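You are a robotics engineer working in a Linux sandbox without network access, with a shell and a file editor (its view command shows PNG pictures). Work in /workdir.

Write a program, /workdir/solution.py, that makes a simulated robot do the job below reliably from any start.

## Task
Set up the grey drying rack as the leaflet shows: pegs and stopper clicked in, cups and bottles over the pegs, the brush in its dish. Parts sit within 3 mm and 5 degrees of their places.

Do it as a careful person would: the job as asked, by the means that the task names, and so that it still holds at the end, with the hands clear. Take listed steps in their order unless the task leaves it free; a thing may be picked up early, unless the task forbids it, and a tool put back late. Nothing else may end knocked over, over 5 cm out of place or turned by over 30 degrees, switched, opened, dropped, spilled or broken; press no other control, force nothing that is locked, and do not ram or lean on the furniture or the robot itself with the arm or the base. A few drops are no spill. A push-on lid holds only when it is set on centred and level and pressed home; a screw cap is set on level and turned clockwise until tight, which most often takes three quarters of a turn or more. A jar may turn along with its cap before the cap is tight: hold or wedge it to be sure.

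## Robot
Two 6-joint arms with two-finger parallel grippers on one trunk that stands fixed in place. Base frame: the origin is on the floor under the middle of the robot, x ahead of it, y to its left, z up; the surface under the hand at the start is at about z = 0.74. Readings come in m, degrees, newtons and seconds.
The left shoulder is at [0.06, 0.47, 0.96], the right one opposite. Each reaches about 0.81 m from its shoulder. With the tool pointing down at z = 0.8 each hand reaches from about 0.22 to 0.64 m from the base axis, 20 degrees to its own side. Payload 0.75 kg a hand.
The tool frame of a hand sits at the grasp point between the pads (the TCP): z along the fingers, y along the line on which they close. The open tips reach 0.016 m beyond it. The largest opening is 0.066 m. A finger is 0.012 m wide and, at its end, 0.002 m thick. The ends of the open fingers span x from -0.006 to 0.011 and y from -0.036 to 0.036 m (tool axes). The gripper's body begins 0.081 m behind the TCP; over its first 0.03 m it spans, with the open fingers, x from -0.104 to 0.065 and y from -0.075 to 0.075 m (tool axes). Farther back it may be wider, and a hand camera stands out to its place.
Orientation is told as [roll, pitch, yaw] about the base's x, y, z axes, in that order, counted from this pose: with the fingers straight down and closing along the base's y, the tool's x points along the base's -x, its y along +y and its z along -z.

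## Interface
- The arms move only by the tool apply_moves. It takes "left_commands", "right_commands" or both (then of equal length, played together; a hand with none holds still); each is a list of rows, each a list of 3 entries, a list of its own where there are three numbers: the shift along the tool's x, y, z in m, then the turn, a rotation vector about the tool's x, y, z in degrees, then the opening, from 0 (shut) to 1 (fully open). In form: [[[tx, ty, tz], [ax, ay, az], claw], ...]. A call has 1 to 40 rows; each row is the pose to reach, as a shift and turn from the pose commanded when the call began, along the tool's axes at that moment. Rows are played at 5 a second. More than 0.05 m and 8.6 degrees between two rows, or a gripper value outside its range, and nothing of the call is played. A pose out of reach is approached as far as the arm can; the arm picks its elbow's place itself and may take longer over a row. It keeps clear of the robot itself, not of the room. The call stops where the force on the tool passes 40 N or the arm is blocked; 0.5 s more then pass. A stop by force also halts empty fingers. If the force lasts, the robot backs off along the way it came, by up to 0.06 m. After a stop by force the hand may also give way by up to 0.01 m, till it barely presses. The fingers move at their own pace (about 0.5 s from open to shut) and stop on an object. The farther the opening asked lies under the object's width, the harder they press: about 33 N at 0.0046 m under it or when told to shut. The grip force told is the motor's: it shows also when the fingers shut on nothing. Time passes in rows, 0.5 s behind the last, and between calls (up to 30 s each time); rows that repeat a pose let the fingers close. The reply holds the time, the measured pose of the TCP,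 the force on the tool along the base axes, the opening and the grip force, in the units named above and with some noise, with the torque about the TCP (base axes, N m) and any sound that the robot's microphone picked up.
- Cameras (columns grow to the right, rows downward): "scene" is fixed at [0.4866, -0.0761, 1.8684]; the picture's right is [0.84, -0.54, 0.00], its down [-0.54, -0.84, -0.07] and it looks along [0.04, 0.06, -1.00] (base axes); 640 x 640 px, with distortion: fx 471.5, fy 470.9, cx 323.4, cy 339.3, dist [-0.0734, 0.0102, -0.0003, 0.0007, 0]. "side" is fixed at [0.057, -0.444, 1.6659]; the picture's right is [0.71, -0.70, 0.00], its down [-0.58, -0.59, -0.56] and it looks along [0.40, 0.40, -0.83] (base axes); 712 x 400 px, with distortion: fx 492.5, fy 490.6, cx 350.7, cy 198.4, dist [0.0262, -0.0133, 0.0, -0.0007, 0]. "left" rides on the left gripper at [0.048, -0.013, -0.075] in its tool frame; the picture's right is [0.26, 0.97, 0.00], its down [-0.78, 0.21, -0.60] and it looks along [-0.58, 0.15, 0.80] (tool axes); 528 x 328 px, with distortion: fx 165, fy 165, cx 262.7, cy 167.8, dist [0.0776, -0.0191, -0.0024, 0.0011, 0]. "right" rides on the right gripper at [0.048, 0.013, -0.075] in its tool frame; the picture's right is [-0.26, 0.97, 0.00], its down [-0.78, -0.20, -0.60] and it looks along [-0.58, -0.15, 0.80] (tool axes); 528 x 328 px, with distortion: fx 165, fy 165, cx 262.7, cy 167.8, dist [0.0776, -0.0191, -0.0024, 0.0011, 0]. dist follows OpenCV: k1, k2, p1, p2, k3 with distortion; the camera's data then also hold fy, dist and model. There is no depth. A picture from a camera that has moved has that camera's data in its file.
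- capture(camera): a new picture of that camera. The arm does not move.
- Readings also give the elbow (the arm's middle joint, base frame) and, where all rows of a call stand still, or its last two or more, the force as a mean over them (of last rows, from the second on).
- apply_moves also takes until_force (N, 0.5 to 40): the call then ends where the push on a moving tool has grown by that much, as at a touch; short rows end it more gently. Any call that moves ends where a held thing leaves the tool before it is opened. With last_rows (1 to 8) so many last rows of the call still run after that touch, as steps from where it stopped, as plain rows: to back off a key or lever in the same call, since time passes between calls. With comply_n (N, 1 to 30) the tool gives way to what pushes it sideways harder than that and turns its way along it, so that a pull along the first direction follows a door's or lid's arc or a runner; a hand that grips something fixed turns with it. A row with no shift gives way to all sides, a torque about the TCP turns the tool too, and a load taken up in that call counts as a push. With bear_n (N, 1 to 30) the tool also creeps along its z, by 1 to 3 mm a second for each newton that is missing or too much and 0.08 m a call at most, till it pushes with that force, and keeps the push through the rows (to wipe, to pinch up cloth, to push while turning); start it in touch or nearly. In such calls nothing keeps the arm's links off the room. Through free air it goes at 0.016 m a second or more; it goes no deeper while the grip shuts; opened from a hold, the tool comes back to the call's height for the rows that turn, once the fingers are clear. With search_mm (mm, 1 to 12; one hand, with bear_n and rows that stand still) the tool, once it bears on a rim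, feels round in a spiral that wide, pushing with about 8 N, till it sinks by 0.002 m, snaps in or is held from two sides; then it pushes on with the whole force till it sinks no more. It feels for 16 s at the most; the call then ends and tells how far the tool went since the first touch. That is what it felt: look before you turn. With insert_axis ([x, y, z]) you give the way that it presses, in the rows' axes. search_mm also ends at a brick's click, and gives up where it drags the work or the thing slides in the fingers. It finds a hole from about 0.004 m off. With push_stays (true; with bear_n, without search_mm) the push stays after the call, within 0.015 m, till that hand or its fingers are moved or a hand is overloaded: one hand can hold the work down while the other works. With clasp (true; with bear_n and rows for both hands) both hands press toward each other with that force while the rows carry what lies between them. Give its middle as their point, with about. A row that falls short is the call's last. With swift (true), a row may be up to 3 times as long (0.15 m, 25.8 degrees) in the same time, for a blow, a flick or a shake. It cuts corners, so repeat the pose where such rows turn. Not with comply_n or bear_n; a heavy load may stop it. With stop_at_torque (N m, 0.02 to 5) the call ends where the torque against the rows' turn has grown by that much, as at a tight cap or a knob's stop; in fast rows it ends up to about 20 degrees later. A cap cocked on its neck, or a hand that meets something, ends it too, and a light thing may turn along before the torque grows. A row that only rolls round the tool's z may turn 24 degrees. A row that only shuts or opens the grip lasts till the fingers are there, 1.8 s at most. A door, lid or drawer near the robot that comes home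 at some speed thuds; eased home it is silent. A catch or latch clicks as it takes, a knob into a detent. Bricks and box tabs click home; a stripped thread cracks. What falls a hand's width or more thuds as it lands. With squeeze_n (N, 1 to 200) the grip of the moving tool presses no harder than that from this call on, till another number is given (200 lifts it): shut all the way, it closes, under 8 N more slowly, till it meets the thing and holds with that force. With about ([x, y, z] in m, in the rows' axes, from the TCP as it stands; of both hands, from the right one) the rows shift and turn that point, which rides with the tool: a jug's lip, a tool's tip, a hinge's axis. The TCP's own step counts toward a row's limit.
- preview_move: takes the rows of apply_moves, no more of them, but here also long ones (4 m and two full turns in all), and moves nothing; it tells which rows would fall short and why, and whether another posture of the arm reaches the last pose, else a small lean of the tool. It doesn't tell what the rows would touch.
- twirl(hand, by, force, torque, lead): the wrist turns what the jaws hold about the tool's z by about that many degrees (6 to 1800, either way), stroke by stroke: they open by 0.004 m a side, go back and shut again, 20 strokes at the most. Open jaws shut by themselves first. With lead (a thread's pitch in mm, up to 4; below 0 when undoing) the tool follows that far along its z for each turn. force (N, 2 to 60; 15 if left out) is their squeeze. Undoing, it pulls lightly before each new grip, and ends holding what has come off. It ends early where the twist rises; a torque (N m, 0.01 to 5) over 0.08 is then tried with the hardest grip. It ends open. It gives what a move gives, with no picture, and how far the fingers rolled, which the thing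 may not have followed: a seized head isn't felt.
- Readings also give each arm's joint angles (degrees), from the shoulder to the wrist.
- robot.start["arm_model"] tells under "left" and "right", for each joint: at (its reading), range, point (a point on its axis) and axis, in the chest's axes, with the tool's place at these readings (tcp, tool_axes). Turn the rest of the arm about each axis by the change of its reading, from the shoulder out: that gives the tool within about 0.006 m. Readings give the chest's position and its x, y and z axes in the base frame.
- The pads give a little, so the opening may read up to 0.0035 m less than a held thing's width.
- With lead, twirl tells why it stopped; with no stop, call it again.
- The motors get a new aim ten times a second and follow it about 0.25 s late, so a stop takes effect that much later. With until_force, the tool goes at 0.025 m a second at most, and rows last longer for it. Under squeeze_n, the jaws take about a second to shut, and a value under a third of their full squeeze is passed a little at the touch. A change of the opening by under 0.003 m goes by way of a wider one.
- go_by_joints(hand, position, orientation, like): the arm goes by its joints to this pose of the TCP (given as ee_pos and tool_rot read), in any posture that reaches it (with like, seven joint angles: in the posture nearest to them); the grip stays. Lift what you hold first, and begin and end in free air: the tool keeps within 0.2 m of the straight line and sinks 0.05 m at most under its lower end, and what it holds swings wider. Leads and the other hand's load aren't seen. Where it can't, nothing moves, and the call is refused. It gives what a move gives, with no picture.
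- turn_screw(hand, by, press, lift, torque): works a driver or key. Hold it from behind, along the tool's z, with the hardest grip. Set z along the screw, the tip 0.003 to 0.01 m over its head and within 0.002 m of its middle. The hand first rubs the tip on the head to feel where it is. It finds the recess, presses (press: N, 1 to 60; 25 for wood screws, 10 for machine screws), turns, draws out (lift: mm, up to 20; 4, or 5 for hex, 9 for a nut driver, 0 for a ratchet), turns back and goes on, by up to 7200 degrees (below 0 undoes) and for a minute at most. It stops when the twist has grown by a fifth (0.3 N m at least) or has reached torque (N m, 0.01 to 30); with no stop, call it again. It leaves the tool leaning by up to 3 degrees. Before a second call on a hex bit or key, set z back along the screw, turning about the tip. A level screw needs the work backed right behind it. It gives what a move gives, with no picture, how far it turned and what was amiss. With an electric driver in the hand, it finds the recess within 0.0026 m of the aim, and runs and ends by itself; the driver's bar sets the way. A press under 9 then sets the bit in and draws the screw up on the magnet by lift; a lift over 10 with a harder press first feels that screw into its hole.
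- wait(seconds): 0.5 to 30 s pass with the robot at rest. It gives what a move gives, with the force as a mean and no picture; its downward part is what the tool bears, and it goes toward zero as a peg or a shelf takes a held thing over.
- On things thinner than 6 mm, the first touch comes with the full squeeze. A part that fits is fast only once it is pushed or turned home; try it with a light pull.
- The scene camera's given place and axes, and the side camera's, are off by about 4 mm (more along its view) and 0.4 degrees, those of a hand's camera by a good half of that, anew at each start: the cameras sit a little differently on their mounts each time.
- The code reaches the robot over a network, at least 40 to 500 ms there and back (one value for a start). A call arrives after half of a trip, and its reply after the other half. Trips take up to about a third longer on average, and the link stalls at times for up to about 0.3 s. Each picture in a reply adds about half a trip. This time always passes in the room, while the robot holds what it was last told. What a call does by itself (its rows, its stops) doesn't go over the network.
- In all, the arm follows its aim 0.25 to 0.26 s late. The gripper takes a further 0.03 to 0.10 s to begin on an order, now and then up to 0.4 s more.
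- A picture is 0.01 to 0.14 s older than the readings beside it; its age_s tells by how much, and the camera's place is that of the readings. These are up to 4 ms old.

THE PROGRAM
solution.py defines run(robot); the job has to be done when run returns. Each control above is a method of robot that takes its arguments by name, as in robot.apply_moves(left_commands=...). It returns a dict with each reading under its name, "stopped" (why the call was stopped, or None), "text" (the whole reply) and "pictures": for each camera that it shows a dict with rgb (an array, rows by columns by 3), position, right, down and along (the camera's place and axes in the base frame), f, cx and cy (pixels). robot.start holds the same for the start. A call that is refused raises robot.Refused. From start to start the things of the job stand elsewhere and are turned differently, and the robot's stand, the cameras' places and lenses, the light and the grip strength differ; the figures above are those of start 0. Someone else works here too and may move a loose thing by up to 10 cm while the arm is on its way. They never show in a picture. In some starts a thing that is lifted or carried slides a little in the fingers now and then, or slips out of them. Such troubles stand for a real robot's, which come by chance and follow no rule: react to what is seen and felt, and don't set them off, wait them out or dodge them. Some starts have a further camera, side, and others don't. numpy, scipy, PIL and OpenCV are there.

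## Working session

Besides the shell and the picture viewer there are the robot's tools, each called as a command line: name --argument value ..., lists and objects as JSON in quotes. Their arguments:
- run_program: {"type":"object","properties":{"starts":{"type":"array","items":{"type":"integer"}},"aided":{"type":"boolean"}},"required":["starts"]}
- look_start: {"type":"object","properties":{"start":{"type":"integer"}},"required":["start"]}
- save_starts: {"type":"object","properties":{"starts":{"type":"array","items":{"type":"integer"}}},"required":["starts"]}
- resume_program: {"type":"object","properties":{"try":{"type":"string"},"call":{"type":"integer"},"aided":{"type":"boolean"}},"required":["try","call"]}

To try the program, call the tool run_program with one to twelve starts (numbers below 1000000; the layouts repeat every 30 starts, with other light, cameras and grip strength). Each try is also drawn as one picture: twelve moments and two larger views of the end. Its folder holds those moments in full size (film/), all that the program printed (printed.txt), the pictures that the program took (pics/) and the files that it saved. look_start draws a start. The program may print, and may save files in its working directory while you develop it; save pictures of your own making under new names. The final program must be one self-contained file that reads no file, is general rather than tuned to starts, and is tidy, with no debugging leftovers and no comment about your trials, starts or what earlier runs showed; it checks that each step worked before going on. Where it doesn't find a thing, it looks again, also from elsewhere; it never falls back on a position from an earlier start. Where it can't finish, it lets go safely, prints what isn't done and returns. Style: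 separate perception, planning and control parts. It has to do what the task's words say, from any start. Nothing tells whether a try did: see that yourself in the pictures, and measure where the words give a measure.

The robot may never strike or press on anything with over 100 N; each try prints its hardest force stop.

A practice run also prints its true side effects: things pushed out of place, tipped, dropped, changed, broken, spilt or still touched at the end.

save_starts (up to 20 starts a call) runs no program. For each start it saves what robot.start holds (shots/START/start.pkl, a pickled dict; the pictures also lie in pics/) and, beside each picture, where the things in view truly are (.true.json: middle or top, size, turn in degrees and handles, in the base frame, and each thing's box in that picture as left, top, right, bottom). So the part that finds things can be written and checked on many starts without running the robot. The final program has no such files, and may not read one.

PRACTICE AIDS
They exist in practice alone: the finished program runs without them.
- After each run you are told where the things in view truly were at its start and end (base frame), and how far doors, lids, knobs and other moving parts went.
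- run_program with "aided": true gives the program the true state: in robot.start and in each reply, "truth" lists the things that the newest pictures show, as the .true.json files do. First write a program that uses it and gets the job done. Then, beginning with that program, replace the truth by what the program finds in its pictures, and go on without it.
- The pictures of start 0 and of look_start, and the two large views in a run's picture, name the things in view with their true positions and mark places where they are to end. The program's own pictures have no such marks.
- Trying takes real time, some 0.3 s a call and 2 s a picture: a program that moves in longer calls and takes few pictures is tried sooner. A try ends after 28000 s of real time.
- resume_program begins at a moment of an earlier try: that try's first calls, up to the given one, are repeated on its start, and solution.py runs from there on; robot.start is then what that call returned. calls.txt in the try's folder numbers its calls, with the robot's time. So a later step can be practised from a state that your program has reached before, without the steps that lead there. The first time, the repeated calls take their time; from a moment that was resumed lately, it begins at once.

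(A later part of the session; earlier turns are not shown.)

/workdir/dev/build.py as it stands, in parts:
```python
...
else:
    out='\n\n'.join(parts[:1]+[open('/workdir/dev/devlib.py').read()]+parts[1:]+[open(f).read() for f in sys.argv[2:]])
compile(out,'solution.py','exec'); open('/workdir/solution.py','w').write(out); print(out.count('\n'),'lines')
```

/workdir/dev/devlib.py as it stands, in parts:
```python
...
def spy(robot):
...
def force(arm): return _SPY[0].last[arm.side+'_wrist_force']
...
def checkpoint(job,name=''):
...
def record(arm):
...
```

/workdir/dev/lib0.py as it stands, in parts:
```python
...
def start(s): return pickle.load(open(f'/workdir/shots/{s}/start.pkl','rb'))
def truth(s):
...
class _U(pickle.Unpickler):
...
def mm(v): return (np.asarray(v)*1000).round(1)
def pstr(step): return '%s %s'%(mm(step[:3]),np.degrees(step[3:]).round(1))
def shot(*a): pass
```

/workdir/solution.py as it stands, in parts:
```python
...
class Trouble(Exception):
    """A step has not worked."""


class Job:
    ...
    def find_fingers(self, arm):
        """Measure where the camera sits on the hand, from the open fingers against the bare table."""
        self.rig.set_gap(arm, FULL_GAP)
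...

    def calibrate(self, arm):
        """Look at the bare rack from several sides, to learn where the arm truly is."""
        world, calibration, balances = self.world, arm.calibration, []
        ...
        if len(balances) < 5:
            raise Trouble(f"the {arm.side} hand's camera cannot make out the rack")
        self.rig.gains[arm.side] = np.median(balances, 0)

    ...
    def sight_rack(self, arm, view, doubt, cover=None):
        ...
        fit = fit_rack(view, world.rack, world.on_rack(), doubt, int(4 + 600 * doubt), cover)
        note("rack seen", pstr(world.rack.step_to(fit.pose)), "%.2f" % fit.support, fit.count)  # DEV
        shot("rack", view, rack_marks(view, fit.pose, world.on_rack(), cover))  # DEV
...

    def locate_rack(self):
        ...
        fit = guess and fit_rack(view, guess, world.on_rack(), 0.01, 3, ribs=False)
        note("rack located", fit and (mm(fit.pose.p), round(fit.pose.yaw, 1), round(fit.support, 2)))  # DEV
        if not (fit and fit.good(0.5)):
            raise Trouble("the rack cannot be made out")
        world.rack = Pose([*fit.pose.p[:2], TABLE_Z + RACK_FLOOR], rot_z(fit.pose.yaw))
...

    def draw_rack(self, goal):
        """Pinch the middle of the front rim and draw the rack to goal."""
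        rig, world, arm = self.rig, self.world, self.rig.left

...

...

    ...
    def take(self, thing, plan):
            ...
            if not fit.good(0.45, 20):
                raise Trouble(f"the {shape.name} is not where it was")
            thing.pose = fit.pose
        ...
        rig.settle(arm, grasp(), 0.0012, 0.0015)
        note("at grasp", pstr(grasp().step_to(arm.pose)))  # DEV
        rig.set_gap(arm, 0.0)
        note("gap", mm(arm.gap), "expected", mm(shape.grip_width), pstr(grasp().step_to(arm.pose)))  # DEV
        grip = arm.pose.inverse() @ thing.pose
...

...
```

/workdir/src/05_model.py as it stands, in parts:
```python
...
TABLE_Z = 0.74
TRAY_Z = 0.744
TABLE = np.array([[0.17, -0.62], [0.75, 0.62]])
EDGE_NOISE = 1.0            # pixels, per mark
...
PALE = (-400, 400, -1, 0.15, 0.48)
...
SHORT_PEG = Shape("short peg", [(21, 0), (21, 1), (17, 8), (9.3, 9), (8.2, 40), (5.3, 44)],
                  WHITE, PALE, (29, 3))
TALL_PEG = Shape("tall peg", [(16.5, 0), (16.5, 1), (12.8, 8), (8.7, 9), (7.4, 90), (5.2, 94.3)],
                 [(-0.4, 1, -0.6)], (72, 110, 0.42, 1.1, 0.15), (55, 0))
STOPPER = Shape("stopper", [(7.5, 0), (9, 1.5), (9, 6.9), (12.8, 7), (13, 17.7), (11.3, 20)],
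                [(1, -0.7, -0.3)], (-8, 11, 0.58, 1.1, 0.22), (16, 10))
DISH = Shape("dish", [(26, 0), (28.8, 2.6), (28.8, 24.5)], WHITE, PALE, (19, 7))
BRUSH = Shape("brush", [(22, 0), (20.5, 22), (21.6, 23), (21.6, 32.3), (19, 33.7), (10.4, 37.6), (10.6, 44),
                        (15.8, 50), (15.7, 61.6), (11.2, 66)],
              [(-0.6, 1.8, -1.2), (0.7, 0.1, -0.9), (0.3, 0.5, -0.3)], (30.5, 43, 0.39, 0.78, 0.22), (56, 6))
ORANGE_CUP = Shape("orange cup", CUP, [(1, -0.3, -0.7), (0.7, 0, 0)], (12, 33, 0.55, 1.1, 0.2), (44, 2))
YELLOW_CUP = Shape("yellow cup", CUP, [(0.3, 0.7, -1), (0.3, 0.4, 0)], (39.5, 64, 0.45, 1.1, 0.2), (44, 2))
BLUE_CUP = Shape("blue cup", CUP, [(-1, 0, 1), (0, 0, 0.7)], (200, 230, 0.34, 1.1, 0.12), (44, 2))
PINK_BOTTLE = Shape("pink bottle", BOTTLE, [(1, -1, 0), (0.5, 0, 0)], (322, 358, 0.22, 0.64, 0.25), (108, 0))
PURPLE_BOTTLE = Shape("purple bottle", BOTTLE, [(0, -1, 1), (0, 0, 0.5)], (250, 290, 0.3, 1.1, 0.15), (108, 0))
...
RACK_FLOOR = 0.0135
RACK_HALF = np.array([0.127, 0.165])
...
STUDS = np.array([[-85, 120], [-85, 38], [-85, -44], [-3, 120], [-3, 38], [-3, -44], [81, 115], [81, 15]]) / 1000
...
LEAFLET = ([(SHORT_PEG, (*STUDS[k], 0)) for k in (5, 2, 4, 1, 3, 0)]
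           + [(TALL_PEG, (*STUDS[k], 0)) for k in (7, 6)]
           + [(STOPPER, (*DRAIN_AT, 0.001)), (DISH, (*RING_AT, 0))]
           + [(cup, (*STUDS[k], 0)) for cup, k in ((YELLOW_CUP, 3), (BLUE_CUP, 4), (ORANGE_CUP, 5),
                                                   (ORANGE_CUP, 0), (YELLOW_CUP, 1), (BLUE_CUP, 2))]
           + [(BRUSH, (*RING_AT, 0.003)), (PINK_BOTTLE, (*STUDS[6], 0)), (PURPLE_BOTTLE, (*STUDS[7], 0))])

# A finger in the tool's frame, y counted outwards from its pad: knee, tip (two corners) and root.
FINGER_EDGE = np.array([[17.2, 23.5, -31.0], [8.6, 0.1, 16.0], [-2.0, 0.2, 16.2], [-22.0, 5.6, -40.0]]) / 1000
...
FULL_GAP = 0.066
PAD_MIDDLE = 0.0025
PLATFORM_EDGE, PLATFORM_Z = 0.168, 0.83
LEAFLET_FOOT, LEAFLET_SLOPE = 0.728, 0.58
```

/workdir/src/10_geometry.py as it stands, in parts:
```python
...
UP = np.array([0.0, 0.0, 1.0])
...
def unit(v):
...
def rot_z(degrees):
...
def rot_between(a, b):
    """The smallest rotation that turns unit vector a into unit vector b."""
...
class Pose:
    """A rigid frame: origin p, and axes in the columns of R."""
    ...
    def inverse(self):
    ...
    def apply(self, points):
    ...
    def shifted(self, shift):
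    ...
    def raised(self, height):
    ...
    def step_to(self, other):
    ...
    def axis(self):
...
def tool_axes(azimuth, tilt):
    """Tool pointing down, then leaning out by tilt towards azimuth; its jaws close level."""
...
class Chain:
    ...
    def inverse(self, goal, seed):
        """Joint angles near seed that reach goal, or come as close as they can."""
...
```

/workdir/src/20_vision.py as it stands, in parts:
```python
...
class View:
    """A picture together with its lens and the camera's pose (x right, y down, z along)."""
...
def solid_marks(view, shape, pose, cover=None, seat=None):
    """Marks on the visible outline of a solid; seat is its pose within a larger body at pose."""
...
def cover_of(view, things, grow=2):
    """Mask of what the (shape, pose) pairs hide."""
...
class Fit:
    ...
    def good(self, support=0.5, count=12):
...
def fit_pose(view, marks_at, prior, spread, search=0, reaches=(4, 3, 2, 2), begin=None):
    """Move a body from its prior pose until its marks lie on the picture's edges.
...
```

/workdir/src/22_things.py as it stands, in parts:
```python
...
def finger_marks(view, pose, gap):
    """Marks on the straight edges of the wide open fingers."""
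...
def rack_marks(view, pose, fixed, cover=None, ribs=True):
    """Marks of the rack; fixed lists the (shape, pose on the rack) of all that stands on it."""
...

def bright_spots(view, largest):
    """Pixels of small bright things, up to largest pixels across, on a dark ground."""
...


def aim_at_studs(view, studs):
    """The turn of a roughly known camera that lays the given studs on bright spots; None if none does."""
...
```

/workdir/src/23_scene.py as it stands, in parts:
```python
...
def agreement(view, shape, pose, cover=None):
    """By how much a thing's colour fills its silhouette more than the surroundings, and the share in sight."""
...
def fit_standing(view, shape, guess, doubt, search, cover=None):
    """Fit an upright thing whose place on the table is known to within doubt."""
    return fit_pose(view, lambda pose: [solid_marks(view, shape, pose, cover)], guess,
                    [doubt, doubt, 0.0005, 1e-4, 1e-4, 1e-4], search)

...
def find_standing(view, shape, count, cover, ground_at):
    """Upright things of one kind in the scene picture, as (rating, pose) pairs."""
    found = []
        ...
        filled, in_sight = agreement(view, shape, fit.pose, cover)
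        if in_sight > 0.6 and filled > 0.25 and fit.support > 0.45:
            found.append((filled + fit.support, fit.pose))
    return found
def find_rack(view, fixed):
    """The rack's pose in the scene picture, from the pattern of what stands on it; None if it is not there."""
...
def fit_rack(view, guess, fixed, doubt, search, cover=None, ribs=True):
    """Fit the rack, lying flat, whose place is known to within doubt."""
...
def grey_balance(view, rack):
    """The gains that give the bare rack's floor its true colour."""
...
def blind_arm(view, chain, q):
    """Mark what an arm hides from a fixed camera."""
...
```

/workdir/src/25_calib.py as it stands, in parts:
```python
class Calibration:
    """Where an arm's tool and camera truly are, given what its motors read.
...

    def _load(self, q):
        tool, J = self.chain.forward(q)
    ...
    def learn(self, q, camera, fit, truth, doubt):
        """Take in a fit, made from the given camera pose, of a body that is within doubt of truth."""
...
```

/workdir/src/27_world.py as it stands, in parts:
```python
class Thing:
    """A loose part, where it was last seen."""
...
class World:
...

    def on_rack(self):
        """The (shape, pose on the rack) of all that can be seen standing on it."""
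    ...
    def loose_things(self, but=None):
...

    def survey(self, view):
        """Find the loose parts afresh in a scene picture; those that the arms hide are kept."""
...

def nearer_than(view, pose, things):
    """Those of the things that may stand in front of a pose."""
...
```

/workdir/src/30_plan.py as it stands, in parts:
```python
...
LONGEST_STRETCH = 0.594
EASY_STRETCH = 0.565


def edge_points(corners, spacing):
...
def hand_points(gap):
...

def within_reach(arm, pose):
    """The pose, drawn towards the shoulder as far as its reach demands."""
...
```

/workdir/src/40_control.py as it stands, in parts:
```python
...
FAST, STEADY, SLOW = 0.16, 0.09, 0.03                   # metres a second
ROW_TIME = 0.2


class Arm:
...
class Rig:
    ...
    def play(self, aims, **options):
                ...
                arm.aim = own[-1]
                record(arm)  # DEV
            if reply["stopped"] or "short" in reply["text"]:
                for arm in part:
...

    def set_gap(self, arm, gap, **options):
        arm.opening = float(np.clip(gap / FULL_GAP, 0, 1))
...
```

```bash
cd /workdir; python - <<'E'
p='src/05_model.py'; s=open(p).read()
s=s.replace('''# A finger in the tool's frame''','''# For each kind: how high above its seat it passes over what it goes on, and where it must be in line.
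WAY_IN = {SHORT_PEG: (0.015, 0.015), TALL_PEG: (0.015, 0.015), STOPPER: (0.011, 0.011), DISH: (0.012, 0.009),
          BRUSH: (0.028, 0.005), ORANGE_CUP: (0.05, 0.011), YELLOW_CUP: (0.05, 0.011), BLUE_CUP: (0.05, 0.011),
          PINK_BOTTLE: (0.1, 0.011), PURPLE_BOTTLE: (0.1, 0.011)}
# For what clicks in: how high it sits once started, and the height and finger gap at which it is pressed.
CLICK = {SHORT_PEG: (0.0095, 0.0085, 0.024), TALL_PEG: (0.0095, 0.0085, 0.021), STOPPER: (0.005, 0.020, 0.008)}

# A finger in the tool's frame''')
s=s.replace('''PAD_MIDDLE = 0.0025
''','''PAD_MIDDLE = 0.0025
TIP_MIDDLE, TIP_CORNER = np.array([0.0033, 0, 0.016]), np.array([0.0076, 0, 0.016])
''')
s=s.replace("TABLE = np.array([[0.17, -0.62], [0.75, 0.62]])","TABLE = np.array([[0.17, -0.62], [0.73, 0.62]])")
open(p,'w').write(s)

p='src/22_things.py'; s=open(p).read()
s=s.replace('''def bright_spots(''','''def fit_solid(view, shape, guess, spread, search, cover=None, heights=(0.0,)):
    """The best fit of a turned solid, begun from some heights along its axis."""
    return max((fit_pose(view, lambda pose: [solid_marks(view, shape, pose, cover)], guess.shifted(height * guess.axis),
                         spread, search) for height in heights), key=lambda fit: fit.support)


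def bright_spots(''')
open(p,'w').write(s)

p='src/23_scene.py'; s=open(p).read()
s=s.replace('''    return fit_pose(view, lambda pose: [solid_marks(view, shape, pose, cover)], guess,
                    [doubt, doubt, 0.0005, 1e-4, 1e-4, 1e-4], search)''','''    return fit_solid(view, shape, guess, [doubt, doubt, 0.0005, 1e-4, 1e-4, 1e-4], search, cover)''')
s=s.replace('''    """Upright things of one kind in the scene picture, as (rating, pose) pairs."""''','''    """Upright things of one kind in the scene picture, as (rating, pose) pairs; ratings are above zero."""''')
s=s.replace('''        if in_sight > 0.6 and filled > 0.25 and fit.support > 0.45:
            found.append((filled + fit.support, fit.pose))''','''        rating = filled + fit.support - (1.2 if shape.colour is PALE else 0.9)
        if in_sight > 0.6 and filled > 0.25 and fit.support > 0.4 and rating > 0 and fit.pose.p[0] < TABLE[1, 0]:
            found.append((rating, fit.pose))''')
open(p,'w').write(s)

p='src/27_world.py'; s=open(p).read()
old=s[s.index("    def survey(self"):s.index("def nearer_than")]
new='''    def steps_left(self):
        return [(shape, Pose(place)) for shape, place in LEAFLET
                if not any(shape is other and np.allclose(place, seat.p) for other, seat in self.fitted)]

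    def survey(self, view):
        """Find the loose parts afresh in a scene picture, keeping those that the arms hide; list the missing."""
        wanted = [shape for shape, _ in self.steps_left()]
        cover = cover_of(view, [(shape, self.rack @ seat) for shape, seat in self.fitted], 1)
        found = [(rating, Thing(shape, pose)) for shape in dict.fromkeys(wanted)
                 for rating, pose in find_standing(view, shape, wanted.count(shape), cover, self.ground_at)]
        found += [(0.1, thing) for thing in self.loose if agreement(view, thing.shape, thing.pose, cover)[1] < 0.7]
        self.loose = []
        for rating, thing in sorted(found, key=lambda item: -item[0] * item[1].shape.radius ** 2):
            if thing.shape in wanted and not any(
                    np.linalg.norm((thing.pose.p - other.pose.p)[:2]) < thing.shape.radius + other.shape.radius - 0.008
                    for other in self.loose):
                wanted.remove(thing.shape)
                self.loose.append(thing)
        return wanted


'''
s=s.replace(old,new); open(p,'w').write(s)

p='src/30_plan.py'; s=open(p).read()
s=s.replace('''def within_reach(''','''def free_spots(shape, spots, things):
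    """Those of some places on the table where a thing can stand well clear of the others."""
    feet = [np.array([x, y, TABLE_Z]) for x, y in spots]
    return [foot for foot in feet if distance_to_things(solid_points(shape) + foot, things) > 0.035]


def in_way_of_rack(shape, pose, start, goal):
    """Whether the rack would meet a thing as it slides from start to goal."""
    return any(np.all(np.abs(rack.inverse().apply(pose.p)[:2]) < RACK_HALF + shape.radius + [0.025, 0.005])
               for rack in along([start, goal])) and pose.p[2] < TRAY_Z - 0.002


def within_reach(''')
open(p,'w').write(s)

p='src/40_control.py'; s=open(p).read()
s=s.replace('''"short" in reply["text"]''','''"short by" in reply["text"]''')
s=s.replace('''                record(arm)  # DEV
''','')
s=s.replace('''    def set_gap(self''','''    def bear_down(self, arm, goal, contact):
        """Aim at a goal that lies below a contact at the given height, allowing for the arm's outward creep."""
        inward = unit((arm.chain.shoulder - goal.p) * [1, 1, 0])
        return self.move(arm, goal.shifted(CREEP * max(contact - goal.p[2], 0) * inward), speed=SLOW, free=False)

    def set_gap(self''')
s=s.replace('''ROW_TIME = 0.2
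''','''ROW_TIME = 0.2
CREEP = 0.4                                             # outwards, for each metre that it is held up
''')
open(p,'w').write(s)
E
cat > src/45_skills.py <<'E'
# ----------------------------------------------------------------------------
# Skills: single actions, each guided and checked by the cameras
# ----------------------------------------------------------------------------

class Trouble(Exception):
    """A step has not worked."""


class Load:
    """A part in a hand; grip is its pose in the tool's frame, and source the place it came from."""

    def __init__(self, plan, shape, grip, source):
        self.plan, self.arm, self.shape, self.grip, self.source = plan, plan.arm, shape, grip, source

    def tool_for(self, foot, azimuth):
        """The tool's pose that stands the part upright on a foot point."""
        R = tool_axes(azimuth, self.plan.tilt)
        R = rot_between(R @ self.grip.axis, UP) @ R
        return Pose(foot - R @ self.grip.p, R)

    def points(self):
        return np.vstack([hand_points(self.arm.gap), self.grip.apply(solid_points(self.shape))])


class Skills:
    def __init__(self, rig, world):
        self.rig, self.world = rig, world
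        self.load = None

    # --- moving about

    @staticmethod
    def rest_pose(arm):
        return Pose([0.25, 0.42 * arm.sign, 0.98], tool_axes(0, 0))

    def move(self, arm, *waypoints, speed=FAST):
        stopped = self.rig.move(arm, *waypoints, speed=speed)
        if stopped:
            raise Trouble(f"the {arm.side} arm {stopped}")

    def travel(self, arm, goal):
        """Go to a pose over all that stands in the way, the other arm having made room."""
        for other in self.rig.arms:
            if other is not arm:
                self.park(other)
        self.cross(arm, goal)

    def cross(self, arm, goal):
        points = self.load.points() if self.load and self.load.arm is arm else hand_points(arm.gap)
        self.move(arm, *plan_route(arm, arm.pose, goal, points, TABLE_Z + 0.035, self.world.obstacles()))

    def park(self, arm):
        if np.linalg.norm(arm.pose.p - self.rest_pose(arm).p) > 0.04:
            self.cross(arm, self.rest_pose(arm))

    def open(self, arm):
        if arm.opening < 1:
            self.rig.set_gap(arm, FULL_GAP)

    # --- calibration

    def find_fingers(self, arm):
        """Measure where the camera sits on the hand, from the open fingers against the bare table."""
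        self.open(arm)
        for y in (0.3, 0.2, 0.4):
            self.travel(arm, Pose([0.27, y * arm.sign, 0.9], tool_axes(0, -10)))
            view = View(self.rig.picture(arm.side), arm.calibration.stated_mount)
            fit = fit_pose(view, lambda pose: finger_marks(view, pose, arm.gap), Pose(), [0.003] * 3 + [1e-5] * 3, 8, (5, 3, 2))
            note("fingers", mm(fit.pose.p), fit.support)  # DEV
            if fit.good(0.6):
                arm.calibration.mount = arm.calibration.stated_mount.shifted(-fit.pose.p)
                return

    def calibrate(self, arm):
        """Look at the bare rack from several sides, to learn where the arm truly is."""
        world, balances = self.world, []
        calibration = arm.calibration = arm.calibration.afresh()
        for x, y, z, azimuth, tilt in ((-0.12, 0.06, 0.88, 0, 0), (-0.09, 0.10, 0.86, -40, 5), (-0.14, 0.05, 0.84, 0, 30),
                                       (-0.06, 0.05, 0.86, -45, 35), (-0.20, -0.04, 0.83, -30, 25),
                                       (-0.07, 0.13, 0.85, -70, 20), (-0.22, 0.12, 0.82, -20, 20),
                                       (-0.04, 0.03, 0.81, -45, 45)):
            goal = Pose([world.rack.p[0] + x, y * arm.sign, z], tool_axes(azimuth * arm.sign, tilt))
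            self.travel(arm, within_reach(arm, goal))
            view = self.rig.hand_view(arm)
            if len(calibration.sightings) < 3:
                view.pose = aim_at_studs(view, world.rack.apply(np.c_[STUDS, np.full(len(STUDS), 0.007)])) or view.pose
            spread = [0.005] * 3 + [0.02] * 3
            fit = fit_pose(view, lambda pose: rack_marks(view, pose, world.on_rack(), ribs=False), world.rack, spread, 6, (4, 3))
            fit = fit_pose(view, lambda pose: rack_marks(view, pose, world.on_rack()), world.rack, spread, 0, (3, 2, 2), fit.pose)
            note("cal", arm.side, pstr(world.rack.step_to(fit.pose)), "%.2f" % fit.support, fit.count)  # DEV
            if fit.good(0.6, 80):
                calibration.learn(arm.q, view.pose, fit, world.rack, np.zeros(6))
                balances.append(grey_balance(view, fit.pose))
        self.park(arm)
        before = world.rack
        self.locate_rack()
        if np.linalg.norm(world.rack.p - before.p) > 0.003 or len(balances) < 5:
            raise Trouble(f"the {arm.side} hand's camera cannot make out the rack")
        world.rack = before
        self.rig.gains[arm.side] = np.median(balances, 0)

    # --- looking

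    def locate_rack(self):
        """Find the rack afresh in a scene picture, which is handed back."""
        world, view = self.world, self.rig.scene_view()
        guess = find_rack(view, world.on_rack())
        fit = guess and fit_rack(view, guess, world.on_rack(), 0.01, 3, ribs=False)
        note("rack located", fit and (mm(fit.pose.p), round(fit.pose.yaw, 1), round(fit.support, 2)))  # DEV
        if not (fit and fit.good(0.5)):
            raise Trouble("the rack cannot be made out")
        world.place_rack(fit.pose)
        return view

    def sight_rack(self, view, doubt, hiding=()):
        """Refine the rack's place from a hand's picture, in which some things hide a part of it."""
        world = self.world
        cover = cover_of(view, nearer_than(view, world.rack, world.loose_things()) + list(hiding), 3)
        fit = fit_rack(view, world.rack, world.on_rack(), doubt, int(4 + 600 * doubt), cover)
        note("rack seen", pstr(world.rack.step_to(fit.pose)), "%.2f" % fit.support, fit.count)  # DEV
        shot("rack", view, rack_marks(view, fit.pose, world.on_rack(), cover))  # DEV
        if not fit.good(0.5, 40):
            raise Trouble("the rack is not where it was")
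        world.place_rack(fit.pose)

    def sight_standing(self, arm, thing, doubt, search):
        """Refine a standing thing's place from a hand's picture; tell by how much it has changed."""
        view, shape = self.rig.hand_view(arm), thing.shape
        cover = cover_of(view, nearer_than(view, thing.pose, self.world.obstacles(thing)))
        fit = fit_standing(view, shape, thing.pose, doubt, search, cover)
        filled = agreement(view, shape, fit.pose, cover)[0]
        note("take", shape.name, mm(fit.pose.p - thing.pose.p), "%.2f" % fit.support, fit.count, "%.2f" % filled)  # DEV
        shot("take", view, [solid_marks(view, shape, fit.pose, cover)])  # DEV
        if not fit.good(0.45, 20):
            raise Trouble(f"the {shape.name} is not where it was")
        change, thing.pose = np.linalg.norm(fit.pose.p - thing.pose.p), fit.pose
        return change

    def sight_load(self):
        """Measure how the held part sits in the fingers; the picture is handed back."""
        load = self.load
        arm, shape = load.arm, load.shape
        if arm.gap < 0.5 * shape.grip_width:
            raise Trouble(f"the {shape.name} is not in the hand")
        view = self.rig.hand_view(arm)
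        guess, spread = arm.pose @ load.grip, [0.0015, 0.0015, 0.003, 0.02, 0.02, 1e-4]
        fit = fit_solid(view, shape, guess, spread, 4)
        if not fit.good(0.75, 20):
            slid = fit_solid(view, shape, guess, [0.003] * 3 + [0.08, 0.08, 1e-4], 8, None, (0, -0.004, -0.008, -0.013))
            fit = slid if slid.support > fit.support + 0.1 else fit
        note("held", pstr(guess.step_to(fit.pose)), "%.2f" % fit.support, fit.count, "gap", mm(arm.gap))  # DEV
        shot("held", view, [solid_marks(view, shape, fit.pose)])  # DEV
        if fit.good(0.45, 20):
            load.grip = arm.pose.inverse() @ fit.pose
        return view

    def inspect(self, arm, shape, seat):
        """The fit of a part that has been let go at its seat, in the rack's frame."""
        world, view = self.world, self.rig.hand_view(arm)
        self.sight_rack(view, 0.002, [(shape, world.rack @ seat), (shape, (world.rack @ seat).raised(0.005))])
        place = world.rack @ seat
        cover = cover_of(view, [item for item in nearer_than(view, place, world.obstacles())
                                if item[0] is DISH or np.linalg.norm(item[1].p - place.p) > 0.02])
        fit = fit_solid(view, shape, place, [0.003, 0.003, 0.0005, 1e-4, 1e-4, 1e-4], 6, cover)
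        askew = fit_solid(view, shape, place, [0.003, 0.003, 0.003, 0.06, 0.06, 1e-4], 8, cover, (0, 0.004, 0.008))
        note("result", shape.name, pstr(place.step_to(fit.pose)), "%.2f" % fit.support, "| free", pstr(place.step_to(askew.pose)), "%.2f" % askew.support)  # DEV
        if askew.support > fit.support + 0.12:
            fit = askew
        shot("result", view, [solid_marks(view, shape, fit.pose, cover)])  # DEV
        fit.pose = world.rack.inverse() @ fit.pose
        return fit

    # --- taking and putting

    def take(self, thing, plan, lift=0.02):
        """Grip a standing thing and lift it a little."""
        rig, arm, shape = self.rig, plan.arm, thing.shape
        back = stand_off(shape, plan.tilt)

        def grasp():
            return grasp_pose(shape, thing.pose.p, plan.take_azimuth, plan.tilt)

        self.open(arm)
        self.travel(arm, backed_off(grasp(), back))
        if self.sight_standing(arm, thing, 0.01, 14) > 0.006:
            self.move(arm, backed_off(grasp(), back), speed=STEADY)
            self.sight_standing(arm, thing, 0.005, 8)
        play = (FULL_GAP - shape.grip_width) / 2
        rig.settle(arm, backed_off(grasp(), back), max(play / 4, 0.0015), 0.005)
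        self.move(arm, backed_off(grasp(), 0.002), speed=SLOW)
        if self.sight_standing(arm, thing, 0.002, 5) > 0.005:
            raise Trouble(f"the {shape.name} has moved")
        rig.settle(arm, grasp(), 0.0014, 0.002, 3)
        note("at grasp", pstr(grasp().step_to(arm.pose)))  # DEV
        rig.set_gap(arm, 0.0)
        note("gap", mm(arm.gap), "expected", mm(shape.grip_width), pstr(grasp().step_to(arm.pose)))  # DEV
        if not -0.006 < arm.gap - shape.grip_width < 0.004:
            raise Trouble(f"the fingers have not closed on the {shape.name}")
        grip = arm.pose.inverse() @ thing.pose
        grip.p[1] -= (grip.p + shape.grip_height * grip.axis)[1]
        self.world.loose.remove(thing)
        self.load = Load(plan, shape, grip, thing.pose.p)
        self.move(arm, arm.pose.raised(lift), speed=STEADY)

    def line_up(self, seat, height, doubt):
        """Measure the held part against the rack, and bring it to a height straight above its seat."""
        load = self.load
        view = self.sight_load()
        self.sight_rack(view, doubt, [(load.shape, load.arm.pose @ load.grip)])
        goal = load.tool_for(self.world.rack.apply(seat.p), load.plan.put_azimuth)
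        self.move(load.arm, Pose([*goal.p[:2], load.arm.pose.p[2]], goal.R), goal.raised(height), speed=2 * SLOW)

    def bring_over(self, seat, passing=True):
        """Carry the held part to just above its seat; give the tool's pose for the seat itself."""
        load, world = self.load, self.world
        lift, near = WAY_IN[load.shape]

        def goal():
            return load.tool_for(world.rack.apply(seat.p), load.plan.put_azimuth)

        if passing:
            self.travel(load.arm, goal().raised(lift + HOVER))
            self.line_up(seat, near, 0.004)
        view = self.sight_load()
        self.sight_rack(view, 0.002, [(load.shape, load.arm.pose @ load.grip)])
        self.rig.settle(load.arm, goal().raised(near if passing else 0.004), 0.0012, 0.003)
        return goal()

    def set_down(self, goal, across=0.001):
        """Lower the held part until the tool is at goal, let go and draw back."""
        rig, load = self.rig, self.load
        arm = load.arm
        rig.settle(arm, goal.raised(0.0005), across, 0.0012, 4)
        note("set down", pstr(goal.step_to(arm.pose)), force(arm))  # DEV
        if arm.pose.p[2] > goal.p[2] + 0.001:
            rig.bear_down(arm, goal.raised(-0.002), goal.p[2] - 0.002)
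            note("set down", pstr(goal.step_to(arm.pose)), force(arm))  # DEV
        self.open(arm)
        self.load = None
        self.move(arm, backed_off(arm.pose, stand_off(load.shape, load.plan.tilt)), speed=2 * SLOW)

    def put_on_table(self, foot, azimuth):
        load = self.load
        self.travel(load.arm, load.tool_for(foot, azimuth).raised(HOVER + 0.008))
        self.sight_load()
        self.set_down(load.tool_for(foot, azimuth), 0.004)
        self.world.loose.append(Thing(load.shape, Pose(foot)))

    def start_in(self, goal):
        """Push a held part that clicks in a little way onto its seat, and let go of it."""
        rig, load = self.rig, self.load
        arm, started = load.arm, CLICK[load.shape][0]
        for depth in (0.0025, 0.0055, 0.0085):
            rig.bear_down(arm, goal.raised(started - depth), goal.p[2] + started)
            note("started", pstr(goal.step_to(arm.pose)), force(arm))  # DEV
            if arm.pose.p[2] < goal.p[2] + started:
                break
        else:
            self.move(arm, goal.raised(WAY_IN[load.shape][0] + 0.005), speed=SLOW)
            return False
        rig.set_gap(arm, load.shape.grip_width + 0.009)
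        self.load = None
        return True

    def press_home(self, arm, shape, foot, R, offset=(0.0, 0.0, 0.0)):
        """Press a started part in with the fingertips, on its flange or its top; tell whether it clicked."""
        rig, (started, ledge, gap) = self.rig, CLICK[shape]
        home = Pose(foot + offset + ledge * UP - R @ TIP_CORNER, R)
        if abs(arm.gap - gap) > 0.003 or arm.pose.p[2] > home.p[2] + 0.02:
            rig.settle(arm, home.raised(started + 0.005), 0.002, 0.003)
        rig.set_gap(arm, gap)
        rig.heard, bias = "", np.zeros(3)
        for depth in (-0.003, 0.002, 0.007, 0.011, 0.015, 0.019, 0.023):
            stopped = rig.bear_down(arm, home.raised(-depth).shifted(bias), min(arm.pose.p[2], home.p[2] + 0.007))
            miss = home.step_to(arm.pose)
            note("press", mm(depth), mm(bias), pstr(miss), force(arm), mm(arm.gap))  # DEV
            if stopped or "snap" in rig.heard or "click" in rig.heard or np.hypot(*miss[:2]) > 0.005 or miss[2] < -0.003:
                break
            bias[:2] -= 0.5 * miss[:2]
        rig.move(arm, home.raised(0.008), speed=2 * SLOW)
        return "snap" in rig.heard or "click" in rig.heard

    # --- sliding the rack

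    def draw_rack(self, goal):
        """Pinch the middle of the front rim and draw the rack to goal."""
        rig, world, arm = self.rig, self.world, self.rig.left

        def pinch(rack):
            R = tool_axes(rack.yaw - 90, 10)
            return Pose(rack.apply([0.002 - RACK_HALF[0], 0, 0.0015]) - R @ TIP_MIDDLE, R)

        rig.set_gap(arm, 0.02)
        self.travel(arm, pinch(world.rack).raised(0.025))
        self.sight_rack(rig.hand_view(arm), 0.004)
        rig.settle(arm, pinch(world.rack).raised(0.009), 0.003, 0.003)
        rig.settle(arm, pinch(world.rack), 0.003, 0.001)
        rig.set_gap(arm, 0.0)
        note("pinched", pstr(pinch(world.rack).step_to(arm.pose)), force(arm), mm(arm.gap))  # DEV
        lead = np.zeros(3)
        for _ in range(5):
            if arm.gap < 0.002:
                break
            rig.move(arm, pinch(goal).shifted(lead), speed=0.05, free=False)
            miss = (arm.pose.p - pinch(goal).p) * [1, 1, 0]
            note("draw", pstr(pinch(goal).step_to(arm.pose)), force(arm), mm(arm.gap))  # DEV
            if np.linalg.norm(miss) < 0.005:
                break
            lead = np.clip(lead - 0.9 * miss, -0.06, 0.06)
        rig.move(arm, arm.pose, speed=SLOW, free=False)
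        rig.set_gap(arm, 0.014)
        self.move(arm, arm.pose.raised(0.04), speed=STEADY)
        self.open(arm)
        self.park(arm)
        self.locate_rack()

    def push_rack(self, goal):
        """Push the rack to goal, with both shut hands against its front wall."""
        rig, world = self.rig, self.world

        def against(arm, rack, gap=0.0):
            R = tool_axes(-45 * arm.sign, 25)
            return Pose(rack.apply([-RACK_HALF[0] - 0.003 - gap, 0.125 * arm.sign, -0.007]) - R @ TIP_MIDDLE, R)

        for arm in rig.arms:
            rig.set_gap(arm, 0.0)
            self.cross(arm, against(arm, world.rack, 0.012).raised(0.03))
            rig.settle(arm, against(arm, world.rack, 0.012), 0.003, 0.002)
        leads = {arm: np.zeros(3) for arm in rig.arms}
        count = 1 + int(np.linalg.norm(goal.p - world.rack.p) / 0.03)
        for rack in between(world.rack, goal, np.arange(count + 1) / count) + [goal]:
            rig.move_together({arm: [against(arm, rack).shifted(leads[arm])] for arm in rig.arms}, SLOW, False)
            for arm in rig.arms:
                miss = arm.pose.p - against(arm, rack).p
                note("push", arm.side, mm(leads[arm]), pstr(against(arm, rack).step_to(arm.pose)), force(arm))  # DEV
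                leads[arm] = np.clip(leads[arm] - 0.7 * miss, [-0.06, -0.04, -0.01], [0.06, 0.04, 0.01])
        rig.move_together({arm: [arm.pose.shifted([-0.02, 0, 0]), arm.pose.shifted([-0.04, 0.03 * arm.sign, 0.06])]
                           for arm in rig.arms}, STEADY)
        world.rack = goal
        for arm in rig.arms:
            self.park(arm)
        self.locate_rack()
E
cat > src/50_job.py <<'E'
# ----------------------------------------------------------------------------
# The job
# ----------------------------------------------------------------------------

WORK_PLACE = Pose([0.375, 0.005, TABLE_Z + RACK_FLOOR])
MIDDLE_SPOTS = [(0.29, y) for y in (0.0, -0.04, 0.04, -0.07, 0.07)]
SIDE_SPOTS = [(0.31, 0.27), (0.31, 0.37), (0.26, 0.24), (0.33, 0.46)]
TOLERANCE = 0.0018
TRIES = 6


class Job:
    def __init__(self, robot):
        self.rig, self.world = Rig(robot), World()
        self.skills = Skills(self.rig, self.world)
        self.rack_home = None

    def do(self):
        rig, world, skills = self.rig, self.world, self.skills
        if self.rack_home is None:
            for arm in rig.arms:
                rig.go_by_joints(arm, skills.rest_pose(arm))
            self.persist(self.first_look)
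            for arm in rig.arms:
                self.persist(skills.find_fingers, arm)
                self.persist(skills.calibrate, arm)
            self.rack_home = world.rack
            checkpoint(self, "ready")  # DEV
        if not world.fitted:
            for shape in (DISH, BRUSH):
                self.persist(self.ferry, shape)
            checkpoint(self, "ferried")  # DEV
            self.persist(self.fetch_rack)
        while world.steps_left():
            checkpoint(self, "step %d" % len(world.fitted))  # DEV
            self.persist(self.fit_part, *world.steps_left()[0])
        checkpoint(self, "assembled")  # DEV
        self.persist(self.return_rack)

    def persist(self, step, *arguments):
        """Do a step, clearing up and trying again if it goes wrong."""
        for tries_left in range(TRIES - 1, -1, -1):
            try:
                return step(*arguments)
            except Trouble as trouble:
                note("TROUBLE", trouble)  # DEV
                print("trouble:", trouble)  # DEV
                if not tries_left:
                    raise
                self.recover()

    def recover(self):
        """Free the hands, take them out of the way and find the rack again."""
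        rig, skills = self.rig, self.skills
        for _ in range(3):
            try:
                self.free_hands()
                skills.locate_rack()
                return
            except Trouble as trouble:
                note("TROUBLE in recovery", trouble)  # DEV

    def free_hands(self):
        skills = self.skills
        load = skills.load
        if load and load.arm.gap > 0.5 * load.shape.grip_width:
            skills.put_on_table(load.source, load.plan.take_azimuth)
        skills.load = None
        for arm in self.rig.arms:
            if arm.pose.p[2] < 0.9:
                skills.open(arm)
                skills.move(arm, backed_off(arm.pose, 0.04), speed=STEADY)
            skills.park(arm)
            skills.open(arm)

    def first_look(self):
        view = self.skills.locate_rack()
        self.rig.gains["scene"] = grey_balance(view, self.world.rack)
        self.survey()

    def survey(self):
        missing = self.world.survey(self.rig.scene_view())
        note("survey: missing", [shape.name for shape in missing])  # DEV
        return missing

    def choose(self, shape, targets, lift, arms=None):
        """The loose part of a kind that is easiest to bring to one of some foot points: (thing, target, plan)."""
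        self.survey()
        best = None
        for thing in sorted((thing for thing in self.world.loose if thing.shape is shape), key=lambda t: t.pose.p[0]):
            for target in targets(thing):
                plan = plan_transfer(arms or self.rig.arms, shape, thing.pose.p, target, lift, self.world.obstacles(thing))
                if plan and (not best or plan.cost < best[2].cost):
                    best = thing, target, plan
                if best and best[2].cost < 2:
                    break
            if best and best[2].cost < 2:
                break
        if not best:
            raise Trouble(f"no {shape.name} is in sight and within reach")
        note("PLAN", shape.name, mm(best[0].pose.p), best[2].arm.side, best[2].tilt, round(best[2].take_azimuth), round(best[2].put_azimuth), "cost %.1f" % best[2].cost)  # DEV
        return best

    def set_aside(self, shape, spots, arms):
        thing, foot, plan = self.choose(shape, lambda thing: free_spots(shape, spots, self.world.loose_things(thing)),
                                        0.03, arms)
        self.skills.take(thing, plan)
        self.skills.put_on_table(foot, plan.put_azimuth)

    def ferry(self, shape):
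        """Pass a part across the table to the right arm, which alone can reach its place on the rack."""
        rig = self.rig
        for _ in range(3):
            if shape in self.survey():
                raise Trouble(f"the {shape.name} is not in sight")
            y = next(thing for thing in self.world.loose if thing.shape is shape).pose.p[1]
            if y < -0.2:
                return
            if y > 0.1:
                self.set_aside(shape, MIDDLE_SPOTS, [rig.left])
            else:
                self.set_aside(shape, [(x, -y) for x, y in SIDE_SPOTS], [rig.right])
        raise Trouble(f"the {shape.name} cannot be brought across")

    def fetch_rack(self):
        """Draw the rack to where both arms reach all of it."""
        world = self.world
        self.survey()
        for thing in world.loose:
            if in_way_of_rack(thing.shape, thing.pose, world.rack, WORK_PLACE):
                note("IN WAY", thing.shape.name)  # DEV
        if np.linalg.norm(world.rack.p - WORK_PLACE.p) > 0.015:
            self.skills.draw_rack(WORK_PLACE)
        if np.linalg.norm(world.rack.p - WORK_PLACE.p) > 0.025:
            raise Trouble("the rack has not come along")

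    def return_rack(self):
        self.skills.push_rack(self.rack_home)
        if np.linalg.norm(self.world.rack.p - self.rack_home.p) > 0.03:
            raise Trouble("the rack is not back in its place")

    def fit_part(self, shape, seat):
        world, skills = self.world, self.skills
        thing, _, plan = self.choose(shape, lambda thing: [world.rack.apply(seat.p)], WAY_IN[shape][0] + HOVER)
        skills.take(thing, plan)
        if shape in CLICK:
            self.click_in(plan, shape, seat)
        else:
            self.stand_on(plan, shape, seat)
        world.fitted.append((shape, seat))

    def click_in(self, plan, shape, seat):
        world, skills, arm = self.world, self.skills, plan.arm
        goal = skills.bring_over(seat)
        if not skills.start_in(goal):
            goal = skills.bring_over(seat)
            if not skills.start_in(goal):
                raise Trouble(f"the {shape.name} does not go on")
        offset = np.zeros(3)
        for _ in range(5):
            clicked = skills.press_home(arm, shape, world.rack.apply(seat.p), goal.R, offset)
            skills.open(arm)
            skills.move(arm, backed_off(goal, stand_off(shape, plan.tilt)), speed=STEADY)
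            if clicked:
                return
            fit = skills.inspect(arm, shape, seat)
            offset = -0.003 * unit(world.rack.R @ fit.pose.axis * [1, 1, 0])
        raise Trouble(f"the {shape.name} does not click in")

    def stand_on(self, plan, shape, seat):
        world, skills, arm = self.world, self.skills, plan.arm
        skills.set_down(skills.bring_over(seat))
        for _ in range(4):
            fit = skills.inspect(arm, shape, seat)
            if not fit.good(0.4, 20):
                raise Trouble(f"the {shape.name} is not on its place")
            if np.linalg.norm(fit.pose.p - seat.p) < TOLERANCE and fit.pose.lean < 2.5:
                return
            thing = Thing(shape, world.rack @ fit.pose)
            world.loose.append(thing)
            skills.take(thing, Transfer(0, arm, plan.tilt, [plan.put_azimuth] * 2), 0.005)
            skills.set_down(skills.bring_over(seat, False))
        raise Trouble(f"the {shape.name} does not sit right")


def run(robot):
    robot = spy(robot)  # DEV
    job = Job(robot)
    job = resumed(job)  # DEV
    try:
        job.do()
    except Trouble as trouble:
        job.recover()
        print(f"Stopped, because {trouble}.")
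        print("Not done:", ", ".join(shape.name for shape, _ in job.world.steps_left()) or "putting the rack back")
E
python - <<'E'
p='/workdir/src/27_world.py'; s=open(p).read()
s=s.replace('''    def on_rack(self):''','''    def place_rack(self, pose):
        self.rack = Pose([*pose.p[:2], TABLE_Z + RACK_FLOOR], rot_z(pose.yaw))

    def on_rack(self):''')
open(p,'w').write(s)
p='/workdir/src/25_calib.py'; s=open(p).read()
s=s.replace('''    def _load(self''','''    def afresh(self):
        """A calibration that knows only where the camera is mounted."""
        fresh = Calibration(self.chain, self.stated_mount)
        fresh.mount = self.mount
        return fresh

    def _load(self''')
open(p,'w').write(s)
p='/workdir/src/30_plan.py'; s=open(p).read()
s=s.replace("EASY_STRETCH = 0.565\n","EASY_STRETCH = 0.565\nHOVER = 0.012\n"); open(p,'w').write(s)
p='/workdir/dev/devlib.py'; s=open(p).read()
s+='''
RESUME=None
def resumed(job):
    if not RESUME: return job
    _SPY[0].n=RESUME[1]
    return _U(open('/workdir/runs/%s/ck/%d.pkl'%RESUME,'rb')).load()
'''
open(p,'w').write(s)
p='/workdir/dev/build.py'; s=open(p).read()
s=s.replace("+[open(f).read() for f in sys.argv[2:]])","+[open(f).read() if f.endswith('.py') else 'RESUME=(%r,%s)'%tuple(f.split('@')) for f in sys.argv[2:]])")
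open(p,'w').write(s)
E
python dev/build.py dev
cat > tmp/plan.py <<'E'
exec(open('dev/lib0.py').read())
import sys,time
def note(*a): pass
for s in map(int,sys.argv[1:]):
    st=start(s); 
    class R: start=st
    job=Job(R); w=job.world; rig=job.rig
    v=View(st['pictures']['scene'])
    for a in rig.arms: blind_arm(v,a.chain,a.q)
    t=[t for t in truth(s) if 'rack' in t['name']][0]; w.place_rack(Pose(t['centre'],rot_z(t['yaw']+90)))
    b=v.blind; v=View(st['pictures']['scene'],gains=grey_balance(v,w.rack)); v.blind=b; w.survey(v)
    w.loose=[x for x in w.loose if x.shape in(TALL_PEG,STOPPER)]
    M={'yellow':YELLOW_CUP,'blue':BLUE_CUP,'orange':ORANGE_CUP,'pink':PINK_BOTTLE,'purple':PURPLE_BOTTLE,'white':DISH,'round':BRUSH,'short':SHORT_PEG}
    for t in truth(s):
        k=t['name'].split()[0]
        if k in M: w.loose.append(Thing(M[k],Pose([*t['centre'][:2],TRAY_Z])))
    job.survey=lambda: None; out=[]; t0=time.time()
    def tell(p): out.append('%s%d/%.0f'%(p.arm.side[0],p.tilt,p.cost))
    for sh in (DISH,BRUSH):
        for spots,arms in ((MIDDLE_SPOTS,[rig.left]),([(x,-y) for x,y in SIDE_SPOTS],[rig.right])):
            try: th,foot,p=job.choose(sh,lambda th:free_spots(sh,spots,w.loose_things(th)),.03,arms); th.pose=Pose(foot); tell(p)
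            except Trouble: out.append('X'+sh.name)
    w.rack=WORK_PLACE; out.append('|')
    for sh,seat in w.steps_left():
        if any(x.shape is sh for x in w.loose):
            try: th,_,p=job.choose(sh,lambda th:[w.rack.apply(seat.p)],WAY_IN[sh][0]+HOVER); w.loose.remove(th); tell(p)
            except Trouble: out.append('X'+sh.name)
        else: out.append('-')
        w.fitted.append((sh,seat))
    print(s,*out,'t%.0f'%(time.time()-t0),flush=True)
E
(python tmp/plan.py $(seq 0 2 29) > tmp/p1.txt 2>&1 &  python tmp/plan.py $(seq 1 2 29) > tmp/p2.txt 2>&1; wait); cat tmp/p1.txt tmp/p2.txt | sort -n
```

```text
1844 lines
0 l20/0 r15/0 l20/0 r15/0 | l15/0 l15/0 l20/0 l20/0 l20/0 - l20/0 l20/0 l20/0 r15/0 r35/2 r20/0 r20/0 r25/1 r20/1 r20/0 r15/0 r50/3 r30/0 t2
1 l15/0 r15/0 l20/0 r15/0 | l20/0 l20/0 l20/0 l20/0 l20/0 - l25/0 l25/0 l20/0 r15/0 r30/2 r20/0 r15/0 r25/0 r20/0 r20/0 r15/0 r50/3 r30/0 t3
2 l20/0 r15/0 l20/0 r15/0 | l20/0 l20/0 l20/0 l20/0 l20/0 - l20/0 l20/0 l20/0 r15/0 r30/2 r20/0 r20/0 r25/1 r15/1 r20/0 r15/0 r50/3 r30/0 t2
3 l20/0 r15/0 l20/0 r15/0 | l15/0 l20/0 l20/0 l20/0 l20/0 - l25/0 l20/0 l20/0 r15/0 r30/1 r20/0 r20/0 r25/1 r20/1 r20/0 r15/0 r50/3 r30/0 t2
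4 l20/0 r15/0 l20/0 r15/0 | l20/0 l20/0 l20/0 l20/0 l20/0 - l20/0 l20/0 l25/0 r15/0 r30/1 r20/0 r20/0 r25/1 r20/1 r20/0 r15/0 r50/3 r30/0 t2
5 l20/0 r15/0 l20/0 r15/0 | l15/0 l20/0 l20/0 l20/0 l20/0 - l25/0 l20/0 l20/0 r15/0 r30/2 r20/0 r20/0 r25/1 r15/1 r20/0 r15/0 r50/3 r30/0 t2
6 l15/0 r15/0 l20/0 r15/0 | l20/0 l20/0 l20/0 l20/0 l20/0 - l20/0 l20/0 l20/0 r15/0 r30/1 r20/0 r20/0 r25/1 r20/1 r20/0 r15/0 r50/3 r30/0 t2
7 l20/0 r15/0 l20/0 r15/0 | l20/0 l20/0 l20/0 l20/0 l20/0 - l20/0 l25/0 l20/0 r15/0 r30/2 r20/0 r20/0 r25/1 r15/1 r20/0 r15/0 r50/3 r30/0 t2
8 l20/0 r15/0 l20/0 r15/0 | l20/0 l20/0 l20/0 l20/0 l20/0 - l20/0 l20/0 l20/0 r15/0 r30/1 r20/0 r20/0 r25/1 r20/1 r20/0 r15/0 r50/3 r30/0 t2
9 l20/0 r15/0 l20/0 r15/0 | l15/0 l20/0 l20/0 l20/0 l20/0 - l20/0 l20/0 l20/0 r15/0 r30/2 r20/0 r20/0 r25/1 r15/1 r20/0 r15/0 r50/3 r30/0 t2
10 l20/0 r15/0 l20/0 r15/0 | l20/0 l20/0 l20/0 l20/0 l20/0 - l20/0 l20/0 l20/0 r15/0 r30/2 r20/0 r20/0 r25/1 r15/1 r20/0 r15/0 r50/3 r30/0 t3
11 l20/0 r15/0 l20/0 r15/0 | l20/0 l20/0 l20/0 l20/0 l20/0 - l20/0 l25/0 l20/0 r15/0 r30/1 r20/0 r20/0 r25/1 r20/1 r20/0 r15/0 r50/3 r30/0 t2
12 l20/0 r15/0 l20/0 r15/0 | l20/0 l20/0 l20/0 l20/0 l20/0 - l20/0 l20/0 l20/0 r15/0 r30/1 r20/0 r20/0 r25/1 r20/1 r20/0 r15/0 r50/3 r30/0 t2
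13 l20/0 r15/0 l20/0 r15/0 | l20/0 l20/0 l20/0 l20/0 l20/0 - l25/0 l20/0 l20/0 r15/0 r30/2 r20/0 r20/0 r25/1 r15/1 r20/0 r15/0 r50/3 r30/0 t2
14 l20/0 r15/0 l20/0 r15/0 | l20/0 l20/0 l20/0 l20/0 l20/0 - l20/0 l20/0 l20/0 r15/0 r30/1 r20/0 r20/0 r25/1 r20/1 r20/0 r15/0 r50/3 r30/0 t2
15 l20/0 r15/0 l20/0 r15/0 | l20/0 l20/0 l20/0 l20/0 l20/0 - l20/0 l20/0 l20/0 r15/0 r30/2 r20/0 r15/0 r25/0 r20/0 r20/0 r15/0 r50/3 r30/0 t3
16 l20/0 r15/0 l20/0 r15/0 | l20/0 l20/0 l20/0 l20/0 l20/0 - l20/0 l20/0 l20/0 r15/0 r30/2 r20/0 r20/0 r25/1 r15/1 r20/0 r15/0 r50/3 r30/0 t2
17 l20/0 r15/0 l20/0 r15/0 | l15/0 l15/0 l20/0 l15/0 l20/0 - l20/0 - - r15/0 r30/1 r20/0 r20/0 r25/1 r15/0 r20/0 r15/0 r50/3 r30/0 t2
18 l20/0 r15/0 l20/0 r15/0 | l20/0 l20/0 l20/0 l20/0 l20/0 - l20/0 l20/0 l20/0 r15/0 r30/1 r20/0 r20/0 r25/1 r20/1 r20/0 r15/0 r50/3 r30/0 t2
19 l20/0 r15/0 l20/0 r15/0 | l20/0 l20/0 l20/0 l20/0 l20/0 - l20/0 l20/0 l20/0 r15/0 r30/2 r20/0 r20/0 r25/1 r15/1 r20/0 r15/0 r50/3 r30/0 t3
20 l20/0 r15/0 l20/0 r15/0 | l20/0 l20/0 l20/0 l20/0 l20/0 - l20/0 l20/0 l20/0 r15/0 r30/1 r20/0 r20/0 r25/1 r20/1 r20/0 r15/0 r50/3 r30/0 t2
21 l15/0 r15/0 l20/0 r15/0 | l20/0 l20/0 l20/0 l20/0 l20/0 - l20/0 l25/0 l20/0 r15/0 r30/1 r20/0 r20/0 r25/1 r20/1 r20/0 r15/0 r50/3 r30/0 t2
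22 l20/0 r15/0 l20/0 r15/0 | l15/0 l15/0 l20/0 l20/0 l20/0 - l20/0 l20/0 l20/0 r15/0 r30/2 r20/0 r20/0 r25/1 r15/1 r20/0 r15/0 r50/3 r30/0 t2
23 l20/0 r15/0 l20/0 r15/0 | l20/0 l20/0 l20/0 l20/0 l20/0 - l20/0 l20/0 l20/0 r15/0 r30/2 r20/0 r20/0 r25/1 r15/1 r20/0 r15/0 r50/3 r30/0 t3
24 l20/0 r15/0 l20/0 r15/0 | l20/0 l20/0 l20/0 l20/0 l20/0 - l20/0 l20/0 l20/0 r15/0 r30/1 r20/0 r20/0 r25/1 r20/1 r20/0 r15/0 r50/3 r30/0 t2
25 l20/0 r15/0 l20/0 r15/0 | l15/0 l20/0 l20/0 l20/0 l20/0 - l20/0 - - r15/0 r30/2 r20/0 r20/0 r25/1 r15/1 r20/0 r15/0 r50/3 r30/0 t2
26 l20/0 r15/0 l20/0 r15/0 | l20/0 l20/0 l20/0 l20/0 l20/0 - l25/0 l25/0 l20/0 r15/0 r30/1 r20/0 r20/0 r25/1 r20/1 r20/0 r15/0 r50/3 r30/0 t2
27 l20/0 r15/0 l20/0 r15/0 | l20/0 l20/0 l20/0 l20/0 l20/0 - l20/0 l20/0 l20/0 r15/0 r30/2 r20/0 r20/0 r25/1 r15/1 r20/0 r15/0 r50/3 r30/0 t3
28 l20/0 r15/0 l20/0 r15/0 | l20/0 l20/0 l20/0 l20/0 l20/0 - l20/0 l20/0 l20/0 r15/0 r30/1 r20/0 r20/0 r25/1 r20/1 r20/0 r15/0 r50/3 r30/0 t2
29 l20/0 r15/0 l20/0 r15/0 | l15/0 l15/0 l20/0 l20/0 l20/0 - l20/0 l20/0 l20/0 r15/0 r30/1 r20/0 r20/0 r25/1 r20/1 r20/0 r15/0 r50/3 r30/0 t2
```

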